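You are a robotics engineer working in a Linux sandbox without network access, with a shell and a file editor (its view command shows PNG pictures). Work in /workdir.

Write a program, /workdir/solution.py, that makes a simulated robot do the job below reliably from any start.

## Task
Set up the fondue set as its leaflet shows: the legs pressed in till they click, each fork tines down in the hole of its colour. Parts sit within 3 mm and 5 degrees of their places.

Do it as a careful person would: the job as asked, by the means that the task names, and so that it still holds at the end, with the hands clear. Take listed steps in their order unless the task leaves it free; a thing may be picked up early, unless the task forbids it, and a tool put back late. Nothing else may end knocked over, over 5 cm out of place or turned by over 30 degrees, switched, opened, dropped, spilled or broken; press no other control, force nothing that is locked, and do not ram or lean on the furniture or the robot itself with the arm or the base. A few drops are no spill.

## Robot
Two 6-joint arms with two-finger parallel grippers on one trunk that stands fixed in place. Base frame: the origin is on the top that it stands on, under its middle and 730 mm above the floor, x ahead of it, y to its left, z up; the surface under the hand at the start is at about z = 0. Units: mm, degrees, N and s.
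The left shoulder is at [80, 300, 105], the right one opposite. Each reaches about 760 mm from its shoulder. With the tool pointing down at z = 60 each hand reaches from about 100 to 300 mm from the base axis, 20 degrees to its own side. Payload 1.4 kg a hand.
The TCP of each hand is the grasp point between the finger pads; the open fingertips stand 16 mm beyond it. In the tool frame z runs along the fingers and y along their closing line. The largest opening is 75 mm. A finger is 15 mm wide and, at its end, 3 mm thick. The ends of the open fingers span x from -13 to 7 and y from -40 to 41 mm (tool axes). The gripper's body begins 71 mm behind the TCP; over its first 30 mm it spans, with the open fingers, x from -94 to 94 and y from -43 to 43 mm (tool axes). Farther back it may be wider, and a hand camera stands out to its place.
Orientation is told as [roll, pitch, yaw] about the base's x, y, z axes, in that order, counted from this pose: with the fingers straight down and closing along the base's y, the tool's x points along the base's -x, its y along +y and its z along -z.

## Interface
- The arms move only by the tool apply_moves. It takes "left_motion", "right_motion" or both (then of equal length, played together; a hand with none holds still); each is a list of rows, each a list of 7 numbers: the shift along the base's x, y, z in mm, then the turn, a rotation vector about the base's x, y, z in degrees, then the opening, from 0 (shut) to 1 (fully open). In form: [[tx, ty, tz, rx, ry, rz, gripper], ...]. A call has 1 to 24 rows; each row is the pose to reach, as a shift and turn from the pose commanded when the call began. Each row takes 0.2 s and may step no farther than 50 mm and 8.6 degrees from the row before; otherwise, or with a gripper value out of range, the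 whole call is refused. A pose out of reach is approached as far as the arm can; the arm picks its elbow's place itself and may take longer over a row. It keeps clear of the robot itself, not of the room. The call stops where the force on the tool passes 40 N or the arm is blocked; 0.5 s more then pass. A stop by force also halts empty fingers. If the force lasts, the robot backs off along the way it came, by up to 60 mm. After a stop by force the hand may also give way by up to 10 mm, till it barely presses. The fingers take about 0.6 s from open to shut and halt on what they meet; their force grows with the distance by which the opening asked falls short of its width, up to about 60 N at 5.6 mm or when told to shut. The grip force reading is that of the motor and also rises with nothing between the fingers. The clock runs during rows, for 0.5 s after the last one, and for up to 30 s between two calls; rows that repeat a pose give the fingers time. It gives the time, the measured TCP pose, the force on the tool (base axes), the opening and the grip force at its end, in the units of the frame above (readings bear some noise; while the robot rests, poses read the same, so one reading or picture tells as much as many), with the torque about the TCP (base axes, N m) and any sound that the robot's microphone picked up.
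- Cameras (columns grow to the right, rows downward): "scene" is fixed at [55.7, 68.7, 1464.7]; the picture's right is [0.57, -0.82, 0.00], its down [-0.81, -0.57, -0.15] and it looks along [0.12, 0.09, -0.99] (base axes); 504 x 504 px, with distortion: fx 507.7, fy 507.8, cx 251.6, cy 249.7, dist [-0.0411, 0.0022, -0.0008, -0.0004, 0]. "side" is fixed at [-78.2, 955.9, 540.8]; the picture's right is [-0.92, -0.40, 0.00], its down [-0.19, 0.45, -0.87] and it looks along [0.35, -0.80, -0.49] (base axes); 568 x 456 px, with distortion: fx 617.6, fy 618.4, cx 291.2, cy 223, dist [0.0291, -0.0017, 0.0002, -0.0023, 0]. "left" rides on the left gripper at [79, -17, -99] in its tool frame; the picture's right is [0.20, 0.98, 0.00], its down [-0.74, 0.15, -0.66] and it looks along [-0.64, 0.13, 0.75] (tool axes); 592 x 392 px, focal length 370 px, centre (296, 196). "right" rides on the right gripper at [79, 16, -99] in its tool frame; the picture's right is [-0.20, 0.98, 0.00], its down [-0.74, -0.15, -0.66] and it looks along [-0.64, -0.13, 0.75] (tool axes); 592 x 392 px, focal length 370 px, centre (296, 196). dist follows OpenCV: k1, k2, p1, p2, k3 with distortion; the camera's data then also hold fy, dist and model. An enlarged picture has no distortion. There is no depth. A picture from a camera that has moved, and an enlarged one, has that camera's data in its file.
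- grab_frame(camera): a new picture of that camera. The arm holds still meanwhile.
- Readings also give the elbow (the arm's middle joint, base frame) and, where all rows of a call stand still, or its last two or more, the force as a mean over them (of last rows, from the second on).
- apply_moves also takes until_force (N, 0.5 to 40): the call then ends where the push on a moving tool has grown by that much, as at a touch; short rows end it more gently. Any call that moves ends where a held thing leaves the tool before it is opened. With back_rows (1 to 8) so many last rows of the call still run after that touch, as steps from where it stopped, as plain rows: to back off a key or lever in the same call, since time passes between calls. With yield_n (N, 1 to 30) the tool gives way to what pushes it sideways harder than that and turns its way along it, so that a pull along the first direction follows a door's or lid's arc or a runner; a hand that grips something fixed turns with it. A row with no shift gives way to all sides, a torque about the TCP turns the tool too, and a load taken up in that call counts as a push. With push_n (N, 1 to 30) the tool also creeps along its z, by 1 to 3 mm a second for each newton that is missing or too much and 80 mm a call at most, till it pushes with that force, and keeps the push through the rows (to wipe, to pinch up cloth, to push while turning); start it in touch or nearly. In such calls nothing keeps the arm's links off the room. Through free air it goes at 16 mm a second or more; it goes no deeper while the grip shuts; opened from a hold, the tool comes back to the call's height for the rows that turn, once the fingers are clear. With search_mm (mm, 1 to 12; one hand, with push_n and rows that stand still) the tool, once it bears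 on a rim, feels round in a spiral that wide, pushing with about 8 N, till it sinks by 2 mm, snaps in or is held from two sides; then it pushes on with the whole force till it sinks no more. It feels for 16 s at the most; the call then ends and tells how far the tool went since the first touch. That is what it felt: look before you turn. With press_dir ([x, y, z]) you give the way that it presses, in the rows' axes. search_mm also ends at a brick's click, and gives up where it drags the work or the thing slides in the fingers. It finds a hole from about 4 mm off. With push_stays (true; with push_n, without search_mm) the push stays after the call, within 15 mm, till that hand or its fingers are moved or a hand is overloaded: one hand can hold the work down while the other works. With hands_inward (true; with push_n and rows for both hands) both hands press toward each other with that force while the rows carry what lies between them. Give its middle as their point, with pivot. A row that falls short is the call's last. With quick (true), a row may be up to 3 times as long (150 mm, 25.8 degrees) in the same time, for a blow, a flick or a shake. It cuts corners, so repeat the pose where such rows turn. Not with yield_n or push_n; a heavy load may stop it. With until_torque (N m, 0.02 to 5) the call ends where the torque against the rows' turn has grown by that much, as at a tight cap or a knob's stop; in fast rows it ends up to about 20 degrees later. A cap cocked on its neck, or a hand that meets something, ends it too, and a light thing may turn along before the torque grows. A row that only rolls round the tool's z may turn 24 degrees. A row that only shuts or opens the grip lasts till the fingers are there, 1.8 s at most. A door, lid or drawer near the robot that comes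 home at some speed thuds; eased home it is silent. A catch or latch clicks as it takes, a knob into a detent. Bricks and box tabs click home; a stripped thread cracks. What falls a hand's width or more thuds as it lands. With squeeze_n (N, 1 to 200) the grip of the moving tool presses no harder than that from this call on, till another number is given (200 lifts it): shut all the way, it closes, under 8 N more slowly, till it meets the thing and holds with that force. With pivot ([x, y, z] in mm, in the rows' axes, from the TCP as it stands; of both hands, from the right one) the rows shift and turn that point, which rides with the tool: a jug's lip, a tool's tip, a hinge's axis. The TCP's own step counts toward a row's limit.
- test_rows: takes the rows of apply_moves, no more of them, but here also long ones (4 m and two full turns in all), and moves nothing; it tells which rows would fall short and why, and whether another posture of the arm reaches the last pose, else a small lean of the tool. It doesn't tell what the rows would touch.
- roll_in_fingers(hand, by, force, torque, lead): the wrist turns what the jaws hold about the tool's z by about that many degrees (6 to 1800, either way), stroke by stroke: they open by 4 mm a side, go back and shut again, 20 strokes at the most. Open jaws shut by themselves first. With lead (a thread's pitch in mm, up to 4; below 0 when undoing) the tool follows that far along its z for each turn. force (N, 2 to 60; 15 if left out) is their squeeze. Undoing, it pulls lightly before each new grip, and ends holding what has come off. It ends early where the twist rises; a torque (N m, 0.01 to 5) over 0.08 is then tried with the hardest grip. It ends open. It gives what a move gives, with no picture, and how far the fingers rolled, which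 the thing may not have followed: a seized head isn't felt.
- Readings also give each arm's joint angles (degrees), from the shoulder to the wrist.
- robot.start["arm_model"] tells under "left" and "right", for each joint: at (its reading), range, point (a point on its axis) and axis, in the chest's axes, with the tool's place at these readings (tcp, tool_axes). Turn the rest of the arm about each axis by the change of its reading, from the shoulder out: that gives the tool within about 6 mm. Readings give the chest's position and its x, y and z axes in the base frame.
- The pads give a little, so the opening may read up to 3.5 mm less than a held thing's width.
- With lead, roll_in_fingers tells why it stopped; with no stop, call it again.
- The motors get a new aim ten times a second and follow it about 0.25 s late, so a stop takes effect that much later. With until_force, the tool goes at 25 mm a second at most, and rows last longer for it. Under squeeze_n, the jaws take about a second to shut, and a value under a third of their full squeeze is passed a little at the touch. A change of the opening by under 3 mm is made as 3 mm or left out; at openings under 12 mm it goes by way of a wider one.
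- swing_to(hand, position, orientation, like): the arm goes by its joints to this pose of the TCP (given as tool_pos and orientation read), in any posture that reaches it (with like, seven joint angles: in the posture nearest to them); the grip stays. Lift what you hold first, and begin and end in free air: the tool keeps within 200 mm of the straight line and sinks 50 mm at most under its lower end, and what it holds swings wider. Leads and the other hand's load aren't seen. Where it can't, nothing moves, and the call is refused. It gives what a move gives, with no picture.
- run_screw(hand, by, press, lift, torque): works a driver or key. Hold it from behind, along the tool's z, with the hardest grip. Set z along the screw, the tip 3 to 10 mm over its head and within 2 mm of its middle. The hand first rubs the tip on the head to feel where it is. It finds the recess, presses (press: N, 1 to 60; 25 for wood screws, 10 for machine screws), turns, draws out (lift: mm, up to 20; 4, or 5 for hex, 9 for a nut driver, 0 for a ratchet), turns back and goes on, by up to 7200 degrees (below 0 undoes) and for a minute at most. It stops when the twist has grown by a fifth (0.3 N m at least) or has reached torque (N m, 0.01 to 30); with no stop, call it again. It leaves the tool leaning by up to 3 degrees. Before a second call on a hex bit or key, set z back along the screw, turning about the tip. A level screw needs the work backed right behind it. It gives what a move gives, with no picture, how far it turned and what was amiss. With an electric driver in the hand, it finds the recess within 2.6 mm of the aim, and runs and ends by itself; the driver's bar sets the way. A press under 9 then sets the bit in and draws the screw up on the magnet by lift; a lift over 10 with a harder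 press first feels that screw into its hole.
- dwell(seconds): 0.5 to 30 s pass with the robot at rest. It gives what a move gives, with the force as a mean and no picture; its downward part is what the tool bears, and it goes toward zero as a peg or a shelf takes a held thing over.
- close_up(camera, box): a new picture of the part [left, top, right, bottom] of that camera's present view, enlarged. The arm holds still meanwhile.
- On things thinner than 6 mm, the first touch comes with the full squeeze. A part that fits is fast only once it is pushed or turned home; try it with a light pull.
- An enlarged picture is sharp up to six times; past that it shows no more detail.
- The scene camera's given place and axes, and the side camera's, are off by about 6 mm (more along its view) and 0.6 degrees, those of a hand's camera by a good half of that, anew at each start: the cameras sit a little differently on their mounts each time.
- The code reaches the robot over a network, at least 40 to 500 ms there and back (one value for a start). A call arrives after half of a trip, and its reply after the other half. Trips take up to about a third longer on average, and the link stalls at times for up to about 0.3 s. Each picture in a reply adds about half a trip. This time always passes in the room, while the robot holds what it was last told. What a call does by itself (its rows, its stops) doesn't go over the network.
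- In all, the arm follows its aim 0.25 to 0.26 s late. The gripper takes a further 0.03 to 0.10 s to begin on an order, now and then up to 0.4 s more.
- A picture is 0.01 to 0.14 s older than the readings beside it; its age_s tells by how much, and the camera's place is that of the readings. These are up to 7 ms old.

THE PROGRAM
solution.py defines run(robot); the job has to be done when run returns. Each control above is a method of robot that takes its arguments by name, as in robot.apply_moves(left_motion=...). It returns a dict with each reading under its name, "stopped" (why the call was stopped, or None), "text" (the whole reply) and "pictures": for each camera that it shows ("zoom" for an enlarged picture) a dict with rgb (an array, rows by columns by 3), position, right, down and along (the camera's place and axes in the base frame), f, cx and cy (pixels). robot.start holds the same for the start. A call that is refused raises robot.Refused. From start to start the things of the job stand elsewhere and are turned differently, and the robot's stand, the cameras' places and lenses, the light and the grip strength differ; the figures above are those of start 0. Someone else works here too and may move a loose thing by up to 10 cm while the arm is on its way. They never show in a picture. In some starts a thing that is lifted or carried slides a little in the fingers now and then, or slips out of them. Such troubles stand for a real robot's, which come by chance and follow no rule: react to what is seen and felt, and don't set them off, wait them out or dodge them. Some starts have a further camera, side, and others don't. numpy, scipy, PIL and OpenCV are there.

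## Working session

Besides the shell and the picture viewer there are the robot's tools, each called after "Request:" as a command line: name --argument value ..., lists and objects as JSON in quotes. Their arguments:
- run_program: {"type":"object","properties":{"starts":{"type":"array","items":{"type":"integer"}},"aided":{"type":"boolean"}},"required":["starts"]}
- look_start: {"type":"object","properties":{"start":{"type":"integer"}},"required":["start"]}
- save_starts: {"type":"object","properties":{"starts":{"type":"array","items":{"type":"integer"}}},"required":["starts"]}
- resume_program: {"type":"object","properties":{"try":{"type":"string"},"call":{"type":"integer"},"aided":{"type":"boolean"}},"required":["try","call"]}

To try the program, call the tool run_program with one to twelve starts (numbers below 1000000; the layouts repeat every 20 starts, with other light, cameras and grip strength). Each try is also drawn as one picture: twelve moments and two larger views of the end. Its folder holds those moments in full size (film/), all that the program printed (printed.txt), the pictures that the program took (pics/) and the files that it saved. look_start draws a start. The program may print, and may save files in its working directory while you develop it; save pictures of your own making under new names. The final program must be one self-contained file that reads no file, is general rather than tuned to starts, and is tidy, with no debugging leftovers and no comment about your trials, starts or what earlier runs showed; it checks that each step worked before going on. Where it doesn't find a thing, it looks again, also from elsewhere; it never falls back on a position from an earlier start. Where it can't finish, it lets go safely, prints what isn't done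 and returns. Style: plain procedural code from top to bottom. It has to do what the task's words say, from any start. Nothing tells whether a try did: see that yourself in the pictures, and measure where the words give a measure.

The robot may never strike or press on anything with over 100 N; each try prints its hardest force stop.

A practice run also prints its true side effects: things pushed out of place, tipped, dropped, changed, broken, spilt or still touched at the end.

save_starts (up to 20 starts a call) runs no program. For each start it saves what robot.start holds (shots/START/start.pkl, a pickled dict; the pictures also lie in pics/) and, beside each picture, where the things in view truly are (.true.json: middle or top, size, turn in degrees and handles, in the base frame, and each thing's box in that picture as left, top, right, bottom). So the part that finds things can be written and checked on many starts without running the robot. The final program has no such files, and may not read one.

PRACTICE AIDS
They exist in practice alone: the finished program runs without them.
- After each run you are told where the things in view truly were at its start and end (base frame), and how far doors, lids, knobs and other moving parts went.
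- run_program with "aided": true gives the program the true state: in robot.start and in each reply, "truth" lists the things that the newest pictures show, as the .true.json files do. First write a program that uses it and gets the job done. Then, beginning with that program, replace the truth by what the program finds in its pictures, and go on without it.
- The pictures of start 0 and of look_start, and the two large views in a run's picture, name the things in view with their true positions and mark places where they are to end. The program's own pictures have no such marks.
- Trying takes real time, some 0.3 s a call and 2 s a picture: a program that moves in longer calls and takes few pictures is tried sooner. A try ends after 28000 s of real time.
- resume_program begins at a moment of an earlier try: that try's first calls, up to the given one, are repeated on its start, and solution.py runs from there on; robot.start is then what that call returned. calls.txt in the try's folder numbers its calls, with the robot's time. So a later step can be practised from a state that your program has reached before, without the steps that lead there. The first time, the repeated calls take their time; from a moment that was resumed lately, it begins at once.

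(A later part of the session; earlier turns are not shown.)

```bash
cd /workdir && wc -l src/*.py && cat src/a_core.py
```

```text
  271 src/a_core.py
  223 src/b_vision.py
  130 src/c_parts.py
  175 src/d_plan.py
  173 src/e_look.py
  151 src/f_find.py
  174 src/g_steps.py
   86 src/h_job.py
   45 src/z_dev.py
 1428 total
from functools import partial

import cv2
import numpy as np
from scipy.ndimage import map_coordinates
from scipy.optimize import least_squares
from scipy.spatial.transform import Rotation

# ------------------------------------------------------------------ geometry

DOWN = np.diag([-1.0, 1.0, -1.0, 1.0])
UP = np.array([0.0, 0.0, 1.0])


class Failed(Exception):
    """A step did not work; the message says why."""


def frame(place=(0, 0, 0), turn=(0, 0, 0)):
    """Pose(s) from a place and a rotation vector in degrees."""
    place, turn = np.broadcast_arrays(np.asarray(place, float), np.asarray(turn, float))
    pose = np.tile(np.eye(4), place.shape[:-1] + (1, 1))
    pose[..., :3, :3] = Rotation.from_rotvec(turn.reshape(-1, 3) * np.pi / 180).as_matrix().reshape(turn.shape + (3,))
    pose[..., :3, 3] = place
    return pose


def about(axis, degrees):
    """Rotation(s) about the x, y or z axis."""
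    return frame(turn=np.multiply.outer(degrees, np.eye(3)['xyz'.index(axis)]))


def tilt(yaw, pitch=0, roll=0):
    """The tool pointing down, leant forward by `pitch` and turned by `yaw`."""
    return about('z', yaw) @ about('y', -np.asarray(pitch)) @ about('x', roll) @ DOWN


def nudge(six):
    return frame(six[..., :3], six[..., 3:])


def six_of(pose):
    turn = Rotation.from_matrix(pose[..., :3, :3]).as_rotvec(degrees=True)
    return np.concatenate([pose[..., :3, 3], turn], -1)


def inverse(pose):
    return np.linalg.inv(pose)


def carry(pose, points):
    """Points moved by a pose, or by each of several poses."""
    return np.asarray(points, float) @ np.swapaxes(pose[..., :3, :3], -1, -2) + pose[..., None, :3, 3]


def raised(pose, height):
    return frame([0, 0, height]) @ pose


def length(vectors):
    return np.linalg.norm(vectors, axis=-1)


def unit(vectors):
    return vectors / (length(vectors)[..., None] + 1e-12)


def heading(vector):
    return np.degrees(np.arctan2(vector[1], vector[0]))


def angle(a, b):
    return np.degrees(np.arccos(np.clip((unit(a) * unit(b)).sum(-1), -1, 1)))


def swung(pose, axis, direction):
    """The pose turned the shortest way, about its origin, till one of its axes has that direction."""
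    turn = unit(np.cross(pose[:3, axis], direction)) * angle(pose[:3, axis], direction)
    return frame(pose[:3, 3], turn) @ frame(-pose[:3, 3]) @ pose


def circle(radius, z=0.0, count=16):
    a = np.linspace(0, 2 * np.pi, count, endpoint=False)
    return np.stack([radius * np.cos(a), radius * np.sin(a), np.full(count, float(z))], 1)


def grid(*axes):
    return np.stack(np.meshgrid(*axes, indexing='ij'), -1).reshape(-1, len(axes)).astype(float)


# ------------------------------------------------------------------ the arm's model

JOINTS = [0, 1, 3, 4, 5, 6]
# What is calibrated, with its expected size: joint zeros, the arm's mount, the camera's mount.
FIT_SPREAD = np.array([2, 1, 1, 4, 4, 4, 12, 12, 8, 0.6, 0.6, 0.01, 3, 3, 5, 0.3, 0.3, 0.3])


def read_tool(reply, hand):
    turn = Rotation.from_euler('xyz', reply[hand + '_orientation'], degrees=True).as_rotvec(degrees=True)
    return frame(reply[hand + '_tool_pos'], turn) @ DOWN


def read_camera(picture):
    axes = np.array([picture['right'], picture['down'], picture['along']]).T
    return frame(picture['position'], Rotation.from_matrix(axes).as_rotvec(degrees=True))


def describe_arm(robot, hand):
    """Link lengths, limits and present state of one arm."""
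    model = robot.start['arm_model'][hand]
    chest = np.array(robot.start['chest position'])
    points, axes = np.array(model['point'])[JOINTS] + chest, np.array(model['axis'])[JOINTS]
    angles = np.array(model['at'])[JOINTS]
    wrist = points[5] + axes[5] * (axes[5] @ (points[4] - points[5]))
    forearm = points[3] - points[2]
    tool = read_tool(robot.start, hand)
    camera = inverse(tool) @ read_camera(robot.start['pictures'][hand])
    camera[:3, 3] = [79, 16.4 * np.sign(camera[1, 3]), -100.3]
    return {
        'robot': robot, 'hand': hand, 'sign': np.sign(axes[0, 2]),
        'foot': np.array([*points[0, :2], 0]), 'shoulder': (length((points[1] - points[0])[:2]), points[1, 2]),
        'links': (length(points[2] - points[1]), length(forearm), length(wrist - points[3])),
        'crank': angle(forearm, UP) - angles[1] - angles[2],
        'wrist': np.array(model['tool_axes']) @ (wrist - chest - model['tcp']),
        'limits': np.array(model['range'])[JOINTS],
        'camera': camera, 'fit': np.zeros(len(FIT_SPREAD)),
        'command': tool, 'reading': tool, 'reply': robot.start, 'opening': 75.0, 'holds': None, 'held': None,
        'slid': False, 'clicked': False}


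def link_points(arm, q):
    """Shoulder, elbow and the two wrist joints for joint angles q."""
    azimuth = np.radians(arm['sign'] * q[..., 0])
    slopes = np.radians([q[..., 1], q[..., 1] + q[..., 2] + arm['crank'], q[..., 1:4].sum(-1)])
    radius, z = (np.full(azimuth.shape, v) for v in arm['shoulder'])
    points = []
    for link, slope in zip((0, *arm['links']), (0, *slopes)):
        radius, z = radius + link * np.sin(slope), z + link * np.cos(slope)
        points.append(arm['foot'] + np.stack([radius * np.cos(azimuth), radius * np.sin(azimuth), z], -1))
    return np.stack(points, -2)


def forward(arm, q):
    sign = arm['sign']
    return (frame(link_points(arm, q)[..., 3, :]) @ about('z', sign * q[..., 0]) @ about('y', q[..., 1:4].sum(-1) - 180)
            @ about('x', sign * (90 - q[..., 4])) @ about('z', -sign * q[..., 5]) @ DOWN @ frame(-arm['wrist']))


def backward(arm, tool):
    """Joint angles for tool pose(s); the elbow's angle is far out of range where it can't reach."""
    upper, fore, short = arm['links']
    wrist = carry(tool, [arm['wrist']])[..., 0, :] - arm['foot']
    azimuth = np.degrees(np.arctan2(wrist[..., 1], wrist[..., 0]))
    rest = (about('z', -azimuth) @ tool @ DOWN)[..., :3, :3]
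    pitch = np.arctan2(rest[..., 0, 2], rest[..., 2, 2])
    swing = np.degrees(np.arcsin(np.clip(rest[..., 1, 2], -1, 1)))
    roll = np.degrees(np.arctan2(rest[..., 1, 0], rest[..., 1, 1]))
    out = length(wrist[..., :2]) + short * np.sin(pitch) - arm['shoulder'][0]
    high = wrist[..., 2] + short * np.cos(pitch) - arm['shoulder'][1]
    cosine = (out ** 2 + high ** 2 - upper ** 2 - fore ** 2) / (2 * upper * fore)
    bend = np.arccos(np.clip(cosine, -1, 1))
    lean = np.degrees(np.arctan2(out, high) - np.arctan2(fore * np.sin(bend), upper + fore * np.cos(bend)))
    elbow = np.where(cosine > 0.985, -90.0, np.degrees(bend) - arm['crank'])
    sign = arm['sign']
    return np.stack([sign * azimuth, lean, elbow, np.degrees(pitch) + 180 - lean - elbow,
                     90 + sign * swing, -sign * roll], -1)


def mount(arm, fit):
    return frame(arm['foot']) @ nudge(fit[6:12]) @ frame(-arm['foot'])


def true_tool(arm, q, fit=None):
    """Where the tool truly is when the motors read q."""
    fit = arm['fit'] if fit is None else fit
    return mount(arm, fit) @ forward(arm, q + fit[:6])


def hand_camera(arm, fit=None):
    """The hand camera's true pose in the tool's frame."""
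    return arm['camera'] @ nudge((arm['fit'] if fit is None else fit)[12:])


def motor_angles(arm, tool):
    return backward(arm, inverse(mount(arm, arm['fit'])) @ tool) - arm['fit'][:6]


def joint_room(arm, q):
    """Degrees left to the nearest joint limit."""
    return np.minimum(q - arm['limits'][:, 0], arm['limits'][:, 1] - q).min(-1)


def angles_now(arm):
    return backward(arm, arm['reading'])


def tool_now(arm):
    return true_tool(arm, angles_now(arm))


def width_now(arm):
    return arm['reply'][arm['hand'] + '_width']


def tool_aim(arm):
    return true_tool(arm, backward(arm, arm['command']))


# ------------------------------------------------------------------ moving

def play(arm, angles):
    """Send the arm through these motor angles, one a row."""
    hand, poses = arm['hand'], forward(arm, np.array(angles))
    for first in range(0, len(poses), 24):
        part = poses[first:first + 24]
        turns = six_of(part @ inverse(arm['command']))[:, 3:]
        rows = np.c_[part[:, :3, 3] - arm['command'][:3, 3], turns, np.full(len(part), arm['opening'] / 75)]
        try:
            reply = arm['robot'].apply_moves(**{hand + '_motion': rows.tolist()})
        except arm['robot'].Refused as why:
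            raise Failed(f'a move was refused ({why})')
        arm.update(reply=reply, reading=read_tool(reply, hand), command=part[-1])
        note('play', hand, len(part), reply['clock'], 'at', tool_now(arm)[:3, 3], 'lag', arm['reading'][:3, 3] - part[-1][:3, 3], 'F', reply[hand + '_contact_force'], 'w', reply[hand + '_width'], reply[hand + '_grasp_force'], extra(reply))  # dbg
        arm['clicked'] |= any(word in str(reply.get('heard')) for word in ('snap', 'click'))
        stopped = reply['stopped'] or 'out of reach' in reply['text']
        if stopped:
            arm['command'] = arm['reading']
        if arm['holds'] and arm['opening'] == 0 and width_now(arm) < PARTS[arm['holds']]['width'] * 0.4:
            name, arm['holds'] = arm['holds'], None
            raise Failed(f'the {name} slipped out of the fingers')
        if stopped:
            raise Failed('the arm was stopped on its way')


def paced(arm, dense, speed):
    """Rows along a dense list of motor angles: about `speed` mm a row at most, easing in and out."""
    poses = forward(arm, dense)
    steps = six_of(inverse(poses[:-1]) @ poses[1:])
    joint_steps = np.abs(np.diff(dense, axis=0)).max(1)
    cost = np.max([length(steps[:, :3]) / speed, length(steps[:, 3:]) / 6.5, joint_steps / 9], 0)
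    cost = np.r_[0, np.cumsum(cost + 1e-9)]
    count = int(cost[-1] * 1.15) + 2
    rate = np.minimum(np.minimum(np.arange(1, count + 1), np.arange(count, 0, -1)) / 2, 1)
    marks = np.cumsum(rate) / rate.sum() * cost[-1]
    return np.stack([np.interp(marks, cost, joint) for joint in dense.T], 1)


def straight(start, end, count=24):
    """Poses along a straight line."""
    share = np.linspace(0, 1, count)[:, None]
    return start @ nudge(share * six_of(inverse(start) @ end))


def glide(arm, tool, speed):
    """Move the tool along a straight line."""
    dense = motor_angles(arm, straight(tool_aim(arm), tool))
    if joint_room(arm, dense[1:]).min() < min(0.3, joint_room(arm, dense[0]) - 0.1):
        raise Failed('a straight move is out of reach')
    play(arm, paced(arm, dense, speed))


def rebase(arm):
    """In free air: count most of the gap between command and reading as lasting, so that the next move makes up for it."""
    gap = six_of(inverse(arm['command']) @ arm['reading'])
    arm['command'] = arm['command'] @ nudge(gap * (1 - 0.4 / max(length(gap[:3]), 1)))


def set_opening(arm, opening):
    arm['opening'] = float(opening)
    play(arm, [backward(arm, arm['command'])] * 2)
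    return width_now(arm)
```

```bash
cd /workdir && cat src/b_vision.py src/c_parts.py
```

```text
# ------------------------------------------------------------------ pictures

def make_view(picture, pose, fingers=()):
    """A picture with its camera's true pose; `fingers` are convex sets of points that hide a part of it."""
    view = {'rgb': cv2.GaussianBlur(picture['rgb'].astype(np.float32), (0, 0), 0.7), 'pose': pose, 'slopes': {},
            'f': np.array([picture['f'], picture.get('fy', picture['f'])]), 'solids': [],
            'centre': np.array([picture['cx'], picture['cy']]), 'dist': picture.get('dist'),
            'clear': np.zeros(picture['rgb'].shape[:2], np.uint8)}
    view['clear'][3:-3, 3:-3] = 1
    for points in fingers:
        local = carry(inverse(pose), points)
        pixels = np.clip(to_pixels(view, local[local[:, 2] > 5]), -20000, 20000)
        cv2.fillConvexPoly(view['clear'], cv2.convexHull(pixels.astype(np.int32)), 0)
    return view


def to_pixels(view, local):
    flat = local[..., :2] / np.maximum(local[..., 2:], 1)
    if view['dist'] is not None:
        k1, k2, p1, p2, k3 = view['dist']
        x, y, r2 = flat[..., 0], flat[..., 1], np.minimum((flat ** 2).sum(-1), 2)
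        flat = flat * (1 + k1 * r2 + k2 * r2 ** 2 + k3 * r2 ** 3)[..., None] + np.stack(
            [2 * p1 * x * y + p2 * (r2 + 2 * x * x), p1 * (r2 + 2 * y * y) + 2 * p2 * x * y], -1)
    return view['centre'] + view['f'] * flat


def project(view, points, pose=np.eye(4)):
    return to_pixels(view, carry(inverse(view['pose']) @ pose, points))


def pick_pixels(image, pixels):
    x = np.clip(np.rint(pixels[..., 0]), 0, image.shape[1] - 1).astype(int)
    y = np.clip(np.rint(pixels[..., 1]), 0, image.shape[0] - 1).astype(int)
    return image[y, x]


def pixels_per_mm(view, place):
    return view['f'][0] / max(length(place - view['pose'][:3, 3]), 1)


# An outline is a table with a row for each edge point: place, tangent, outward direction, and the
# colour by which its inside exceeds its outside (ANY: just some change of colour).
ANY, LIGHT, DARK = np.zeros(3), np.ones(3) / 3 ** 0.5, -np.ones(3) / 3 ** 0.5
BLUE, GREEN, YELLOW, RED = unit(np.array([[-1, -0.2, 0.7], [-1, 0.3, -0.3], [0.4, 0.3, -1], [0.3, -1, -0.7]]))


def round_edge(radius, z, tint, count=40, at=(0, 0), inward=False):
    out = circle(1, 0, count)
    return np.c_[out * radius + [*at, z], np.cross(UP, out), -out if inward else out, np.tile(tint, (count, 1))]


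def straight_edge(a, b, out, tint, count=12):
    a, b = np.array(a, float), np.array(b, float)
    return np.c_[np.linspace(a, b, count), np.tile([*unit(b - a), *out, *tint], (count, 1))]


def half(edge, eye, near):
    """The part of a round edge that faces the eye, or that faces away."""
    facing = (edge[:, 6:9] * unit((eye - edge[:, :3]) * [1, 1, 0])).sum(1)
    return edge[facing > 0.1] if near else edge[facing < -0.1]


def can_edge(radius, low, high, eye, tint, counts=(40, 4), ends=(-1, 1)):
    """The silhouette of a cylinder round the z axis: its two sides and the arcs of its ends."""
    if length(eye[:2]) < radius * 1.5:
        return round_edge(radius, high if eye[2] > high else low, tint, counts[0])
    spread = np.degrees(np.arccos(radius / length(eye[:2])))
    rows = [straight_edge(out * radius + UP * (low + 2.5), out * radius + UP * (high - 2.5), out, tint, counts[1])
            for out in about('z', heading(eye) + np.array([spread, -spread]))[:, :3, 0]]
    for end in ends:
        z = high if end > 0 else low
        rows.append(half(round_edge(radius, z, tint, counts[0]), eye, (eye[2] - z) * end < 0))
        rows[-1][:, 8] = end
    return np.vstack(rows)


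def in_sight(solids, eyes, points, slack=-0.8):
    """Whether nothing solid lies between the points and the eyes."""
    rays = eyes - points
    steps = np.minimum(np.cumsum(np.linspace(1.5, 6, 70)), length(rays)[..., None] - 25)
    return gaps_to(solids, points[..., None, :] + unit(rays)[..., None, :] * steps[..., None], 10.0).min(-1) > slack


def visible_edges(view, thing, pose):
    eye = view['pose'][:3, 3]
    edges = thing['shape'](carry(inverse(pose), [eye])[0])
    return edges[in_sight(view['solids'] + put_at(pose, thing['solids']), eye, carry(pose, edges[:, :3]))]


def drawn(view, edges, poses):
    """An outline's pixels, tangents and outward normals in a view."""
    pixels = project(view, edges[:, :3], poses)
    along, out = (project(view, edges[:, :3] + 0.1 * edges[:, k:k + 3], poses) - pixels for k in (3, 6))
    along = unit(along)
    normals = along[..., ::-1] * [1, -1]
    return pixels, along, normals * np.where((normals * out).sum(-1) < 0, -1, 1)[..., None]


def best_match(view, edges, poses, step):
    """How well an outline matches the picture's edges (0 to 1) at each of some poses about `step` mm apart."""
    blur = max(round(1.2 * step * pixels_per_mm(view, poses[:, :3, 3].mean(0))) / 2, 0.5)
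    if blur not in view['slopes']:
        soft = cv2.GaussianBlur(np.log(view['rgb'] + 25), (0, 0), blur)
        slopes = -np.stack(np.gradient(soft, axis=(1, 0)), -1) * (blur + 0.7)
        view['slopes'][blur] = slopes / (np.sqrt((slopes ** 2).sum((2, 3), keepdims=True)) + 0.035)
    plain, scores = length(edges[:, 9:]) == 0, []
    for part in np.array_split(poses, len(poses) // 1000 + 1):
        pixels, along, normals = drawn(view, edges, part)
        slopes = pick_pixels(view['slopes'][blur], pixels)
        across, lengthwise = (slopes[..., 0] * v[..., :1] + slopes[..., 1] * v[..., 1:] for v in (normals, along))
        fits = np.where(plain, length(across), (across * edges[:, 9:]).sum(-1) * 1.2) - length(lengthwise)
        seen = pick_pixels(view['clear'], pixels)
        scores.append(((np.maximum(fits, -0.2) * seen).sum(1), seen.sum(1)))
    sums, counts = np.concatenate(scores, 1)
    return sums / np.maximum(counts, max(0.8 * np.percentile(counts, 75), 20))


def search_pose(views, thing, guess, spread, axes):
    """The best matching pose within `spread` (mm and degrees in `axes`) of a guess, found from coarse to fine."""
    random, spread, rest = np.random.default_rng(0), np.array(spread, float), inverse(axes) @ guess
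    step = max(spread[:3].max() / 5, 1.2)
    sixes = random.uniform(-1, 1, (2500, 6)) * spread
    sixes[0], pose = 0, guess
    for share in (0.3, 0.18, 0.1, 0.05, 0):
        poses = axes @ nudge(sixes) @ rest
        scores = np.mean([best_match(view, visible_edges(view, thing, pose), poses, step) for view in views], 0)
        best, pose = sixes[np.argsort(-scores)[:25]], poses[scores.argmax()]
        sixes = np.clip(np.tile(best, (24, 1)) + random.normal(0, share, (600, 6)) * spread, -spread, spread)
        sixes[:25], step = best, max(step * 0.65, 0.7)
    return pose, scores.max()


def nearest_edges(view, edges, pixels, normals, reach):
    """For each outline point the offset to the best edge along its normal, and whether there is one."""
    steps = np.arange(-reach - 1.5, reach + 1.51, 0.5)
    spots = pixels[:, None] + normals[:, None] * steps[:, None]
    colours = np.stack([map_coordinates(view['rgb'][..., c], [spots[..., 1], spots[..., 0]], order=1, mode='nearest')
                        for c in range(3)], -1)
    change, tints = colours[:, :-2] - colours[:, 2:], edges[:, None, 9:]
    strength = np.where(length(tints) == 0, length(change), (change * tints).sum(-1))
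    before, here, after, steps = strength[:, :-2], strength[:, 1:-1], strength[:, 2:], steps[2:-2]
    peaks = (here >= before) & (here > after) & (here > 4)
    best = np.argmax(peaks * np.sqrt(np.abs(here)) * np.exp(-(steps / reach) ** 2), 1)
    before, here, after, found = (v[np.arange(len(edges)), best] for v in (before, here, after, peaks))
    return steps[best] + 0.25 * np.clip((before - after) / (before - 2 * here + after - 1e-9), -1, 1), found


def fit_outline(views, thing, guess, spread, reach=3.0, axes=None, start=None):
    """Fit a thing's outline to the edges in some views.

    `spread` is how far the pose may be from `guess` (mm and degrees in `axes`, else in its own), `reach`
    how far off the outline may be at `start` (mm). Returns the pose, the share of visible points that
    lie on an edge, and how well the pictures fix each of the six numbers, as an information matrix."""
    spread, axes = np.maximum(np.array(spread, float), 1e-3), guess if axes is None else axes
    rest = inverse(axes) @ guess
    six = np.zeros(6) if start is None else six_of(inverse(axes) @ start @ inverse(rest))
    trials = np.vstack([np.zeros(6), np.eye(6) * 0.02])
    outlines = [visible_edges(view, thing, axes @ nudge(six) @ rest) for view in views]
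    for share in (1, 0.7, 0.5, 0.35, 0.25, 0.18, 0.1):
        rows, gaps, scales, visible, pose = [], [], [], 0, axes @ nudge(six) @ rest
        for view, edges in zip(views, outlines):
            pixels, _, normals = drawn(view, edges, pose)
            seen = pick_pixels(view['clear'], pixels) > 0
            edges, pixels, normals, visible = edges[seen], pixels[seen], normals[seen], visible + seen.sum()
            scale = pixels_per_mm(view, pose[:3, 3])
            span = round(max(reach * share * scale, 1.5) * 2) / 2
            offsets, found = nearest_edges(view, edges, pixels, normals, span)
            moved = project(view, edges[found, :3], axes @ nudge(six + trials) @ rest)
            rows.append(((moved[1:] - moved[0]) * normals[found]).sum(-1).T / 0.02)
            gaps.append(offsets[found])
            scales.append(np.full(found.sum(), max(span / 4, 0.12 * scale)))
        scales = np.concatenate(scales)
        rows, gaps, step = np.vstack(rows) / scales[:, None], np.concatenate(gaps) / scales, np.zeros(6)
        for width in (3, 2, 1.5, 1, 1, 1):
            weights = 0.3 / (1 + ((gaps - rows @ step) / width) ** 2) ** 2
            information = rows.T @ (rows * weights[:, None])
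            step = np.linalg.solve(information + np.diag(spread ** -2), rows.T @ (weights * gaps) - six / spread ** 2)
        six = six + step
    quality = (np.abs(gaps - rows @ step) < 1.7).sum() / max(visible, 25)
    pose = axes @ nudge(six) @ rest
    mark('fit', [(v.get('id'), drawn(v, e, pose)[0], pick_pixels(v['clear'], drawn(v, e, pose)[0]), drawn(v, e, guess)[0], getattr(thing['shape'], '__name__', 'fork_shape'), quality, v['pose'], pose) for v, e in zip(views, outlines)])  # dbg
    return pose, quality, information


def outline_length(view, thing, pose):
    """A measure of how many pixels of a thing's outline lie on edges."""
    edges = visible_edges(view, thing, pose)
    pixels, _, normals = drawn(view, edges, pose)
    offsets, found = nearest_edges(view, edges, pixels, normals, 2)
    stretch = length(project(view, edges[:, :3] + edges[:, 3:6], pose) - pixels)
    return (stretch * found * pick_pixels(view['clear'], pixels) / (1 + offsets ** 2)).sum() + 1


def take_picture(robot, camera, box=None):
    if box is None:
        return robot.grab_frame(camera=camera)['pictures'][camera]
    return robot.close_up(camera=camera, box=[int(v) for v in box])['pictures']['zoom']


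def zoom_box(robot, camera, pose, points):
    """The part of a camera's picture that holds these points, or None if that is nearly all of it."""
    picture = robot.start['pictures'][camera]
    size = np.array(picture['rgb'].shape[1::-1])
    pixels = np.clip(project(make_view(picture, pose), points), 0, size)
    share = max((np.ptp(pixels, axis=0) / size).max(), 1 / 6)
    if share > 0.85:
        return None
    corner = np.clip((pixels.min(0) + pixels.max(0) - share * size) / 2, 0, size * (1 - share))
    return [*corner, *(corner + share * size)]


def hand_view(arm, points=None):
    """A picture from the hand's camera, enlarged round `points` if they are given."""
    robot, hand = arm['robot'], arm['hand']
    box = None if points is None else zoom_box(robot, hand, tool_now(arm) @ hand_camera(arm), points)
    picture = take_picture(robot, hand, box)
    arm['reading'] = read_camera(picture) @ inverse(arm['camera'])
    tool = tool_now(arm)
    view = make_view(picture, tool @ hand_camera(arm), [carry(tool, part) for part in hand_hulls(width_now(arm))])
    view['id'] = DEV['n']  # dbg
    return dict(view, hand=hand, tool=tool, angles=angles_now(arm))


# ------------------------------------------------------------------ the set's parts
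# Each part's frame has its origin in the middle of its foot and z up, as it stands in the finished set.
# The base's frame has its origin on the table, under the middle of the burner's seat.

BOARD_TOP = 10.0
SOCKETS = circle(58, 41.3, 3)
HOLES = {'red': 54, 'yellow': 18, 'green': -18, 'blue': -54}
HOLE_ROW, BLOCK_TOP = -117.0, 80.0
TINTS = {'red': RED, 'yellow': YELLOW, 'green': GREEN, 'blue': BLUE}
FINGERTIP = np.array([1.5, 0, 16])


def solid(low, high, radius=0.0, half=(0, 0), at=(0, 0), hollow=-1e4, lean=0):
    """An upright cylinder, tube or box."""
    return frame([*at, 0], [0, lean, 0]), np.array(half, float), radius, hollow, low, high


def base_shape(eye):
    return np.vstack([round_edge(31.67, 34.4, LIGHT, 50)] + [round_edge(12.63, 41.3, LIGHT, 24, s[:2]) for s in SOCKETS]
                     + [round_edge(12.33, BLOCK_TOP, TINTS[c], 24, (x, HOLE_ROW)) for c, x in HOLES.items()])


def cup_shape(eye):
    return np.vstack([can_edge(26, 1.2, 27.5, eye, ANY), half(round_edge(26, 27.5, LIGHT), eye, True),
                      round_edge(23.5, 27.8, LIGHT, inward=True)])


def tin_shape(eye):
    return np.vstack([can_edge(21.2, 1.4, 29.6, eye, ANY), round_edge(18.4, 30, BLUE)])


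def lid_shape(eye):
    dots = [round_edge(3.4, 16.8, LIGHT, 8, spot[:2]) for spot in circle(20, 0, 8)]
    return np.vstack([can_edge(29.6, 0.8, 15.6, eye, ANY), round_edge(8.05, 28.3, LIGHT, 16), *dots])


def leg_shape(eye):
    return np.vstack([can_edge(7.95, 0, 81, eye, DARK, (20, 20)), can_edge(3.3, 82, 92.7, eye, DARK, (12, 3), [1])])


def ring_shape(eye):
    return np.vstack([round_edge(54.1, 12, ANY, 60), round_edge(43.85, 12, ANY, 60), half(round_edge(54.1, 0, ANY, 40), eye, True)])


def pot_shape(eye):
    rim = round_edge(59.8, 62.3, RED, 80)
    handles = [straight_edge([x * 15, y * 63, 55], [x * 15, y * 75, 55], [x, 0, 0], RED, 5) for x in (-1, 1) for y in (-1, 1)]
    handles += [straight_edge([-11, y * 78.4, 55], [11, y * 78.4, 55], [0, y, 0], RED, 7) for y in (-1, 1)]
    return np.vstack([round_edge(55.1, 62.5, RED, 80, inward=True), half(rim[np.abs(rim[:, 0]) > 20], eye, False), *handles])


def fork_shape(eye, tint):
    """The sides of the shaft, and the sides and ends of the handle, whose edges are rounded by 3 mm."""
    corners, sight = grid([-2, 2], [-3.2, 3.2], [0]), unit(eye * [1, 1, 0])
    across, rows = np.cross(UP, sight), []
    for out in (across, -across):
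        side = corners[np.argmax(corners @ out)] + out * 3
        rows += [straight_edge(side + UP * 118, side + UP * 173, out, tint, 16),
                 straight_edge(out * 2 + UP * 26, out * 2 + UP * 105, out, ANY, 12)]
    for z, out in ((114.7, -UP), (175, UP)):
        ray = unit(eye - UP * z)
        end = UP * z - sight * (corners @ sight).max() * np.sign(ray @ out) + unit(out - ray * (ray @ out)) * 3
        rows.append(straight_edge(end - across * 2.5, end + across * 2.5, out, tint, 5))
    return np.vstack(rows)


def grasps(tip, pitches, yaws=(0,), cost=0.0):
    """Tool poses in a part's frame with the fingertips at `tip`, turned about its axis, each with a cost."""
    return [(about('z', yaw) @ frame(tip) @ tilt(0, pitch) @ frame(-FINGERTIP), cost + abs(pitch - pitches[0]) / 100)
            for yaw in yaws for pitch in pitches]


def side_grasps(height, beyond, pitches):
    """Grasps for a part that has fallen over, with the fingertips `beyond` its axis."""
    return [grasp for pitch in pitches for sign in (1, -1) for grasp in grasps([sign * beyond, 0, height], [sign * pitch], cost=1.5)]


ROUND, TWO_WAYS = about('z', np.arange(0, 360, 10)), about('z', [0, 180])
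LEANS = (5, 10, 15, 20, 25, 30, 0, -5, -10, -15, -20)
# width: across the grip; opening: to get round it; rise: straight up from where it lies; entry: straight down into its place;
# middle: the height on its axis about which it is looked for; rests: the ways it can lie, as lean and the middle's height;
# stand: how far its stand raises it; let_go: how far over its place it is let go.
KINDS = {
    'cup': dict(shape=cup_shape, solids=[solid(0, 28, 26, hollow=23.5), solid(0, 3.5, 25)], spins=ROUND,
                grasps=grasps([0, 0, 11], LEANS) + side_grasps(14, 6, (40, 50, 130, 140)),
                width=52, opening=70, rise=45, entry=8, middle=18, rests=[(0, 18), (90, 26), (180, 10)]),
    'tin': dict(shape=tin_shape, solids=[solid(0, 30, 21.2)], spins=ROUND,
                grasps=grasps([0, 0, 22], LEANS) + grasps([0, 0, 26.5], (0, 5), cost=1) + side_grasps(15, 6, (40, 50, 130, 140)),
                width=43, opening=60, rise=45, entry=20, middle=20, rests=[(0, 20), (90, 21.5), (180, 10)], let_go=4.5),
    'lid': dict(shape=lid_shape, solids=[solid(0, 16, 29.6), solid(15, 29, 8)], spins=ROUND, grasps=grasps([0, 0, 19], LEANS),
                width=16, opening=34, rise=45, entry=14, middle=15, rests=[(0, 15)], yaws=(0, 15, 30)),
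    'leg': dict(shape=leg_shape, solids=[solid(0, 81.5, 8), solid(81, 94, 3.3)], spins=ROUND,
                grasps=grasps([0, 0, 58], LEANS) + side_grasps(60, 4, (50, 60, 70, 90)),
                width=16, opening=34, rise=55, entry=14, middle=50, rests=[(0, 50), (90, 8)], stand=2),
    'ring': dict(shape=ring_shape, solids=[solid(0, 12, 54, hollow=43)], spins=ROUND,
                 grasps=sum((grasps([0, y, 2 + pitch / 12], [pitch], cost=pitch / 150)
                             for y in (-48, 48) for pitch in range(10, 55, 5)), []),
                 width=12, opening=30, rise=45, entry=14, middle=12, rests=[(0, 12)]),
    'pot': dict(shape=pot_shape, spins=TWO_WAYS,
                solids=[solid(8, 62, 59, hollow=54.5), solid(0, 10, 40), solid(7, 14, 55),
                        *(solid(47, 55, half=(15, 10), at=(0, y)) for y in (-68, 68))],
                grasps=sum((grasps([0, y, 38], (15, 20, 25, 30, 35, 10, 5, 0), (-90, -70, -55, -45, -35, 35, 45, 55, 70, 90))
                            for y in (-56, 56)), []),
                width=6, opening=26, rise=50, entry=12, middle=60, rests=[(0, 60)], yaws=range(0, 180, 10)),
    **{f'{colour} fork': dict(
        shape=partial(fork_shape, tint=tint), solids=[solid(0, 112, 1.9), solid(112, 178, 3, half=(1.8, 3))], spins=TWO_WAYS,
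        grasps=(grasps([7, 0, 140], (65, 70, 60, 55, 50, 75, 90)) + grasps([-7, 0, 144], (-90, -100, -110, -80), cost=0.2)
                + grasps([1, 0, 140], (65, 70, 60, 55, 75), cost=0.1) + grasps([-2, 0, 144], (-90, -100, -110), cost=0.2)),
        width=13, opening=28, rise=45, entry=49, middle=140, rests=[(90, 5)], stand=12, hue=unit(tint - tint.mean()))
       for colour, tint in TINTS.items()}}

# The leaflet's steps in order: the part's kind and its place in the base's frame.
STEPS = {'cup': ('cup', [0, 0, 27.3]), 'tin': ('tin', [0, 0, 31.7]), 'lid': ('lid', [0, 0, 48.7]),
         **{f'leg {k + 1}': ('leg', [*SOCKETS[k, :2], 28]) for k in range(3)},
         'ring': ('ring', [0, 0, 110]), 'pot': ('pot', [0, 0, 115]),
         **{f'{colour} fork': (f'{colour} fork', [x, HOLE_ROW, 32]) for colour, x in HOLES.items()}}
PARTS = {name: dict(KINDS[kind], kind=kind.split()[-1], goal=frame(place)) for name, (kind, place) in STEPS.items()}

BASE = dict(shape=base_shape, middle=0, yaws=range(-60, 61, 5),
            solids=[solid(0, 27, half=(80, 115), at=(4, -25)), solid(0, 34.4, 31.7),
                    solid(0, BLOCK_TOP, half=(72, 16), at=(0, HOLE_ROW)), *(solid(0, 41.3, 12.7, at=s[:2]) for s in SOCKETS)])
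BOARD_MIDDLE, BOARD_HALF = np.array([-60, -25]), np.array([163, 330])
# Round the base: its work board, the leaflet that leans behind it, room for other things beside and behind them,
# and the unknown beyond the table.
SURROUNDINGS = [solid(-50, BOARD_TOP, half=BOARD_HALF, at=BOARD_MIDDLE),
                solid(-20, 345, half=(40, 235), at=(165, -35), lean=36), solid(0, 190, half=(150, 900), at=(320, 0)),
                solid(0, 115, half=(250, 200), at=(0, 565)), solid(0, 115, half=(250, 200), at=(0, -600)),
                solid(0, 2000, half=(500, 500), at=(440, -1240)), solid(0, 2000, half=(500, 2000), at=(830, 0))]
```

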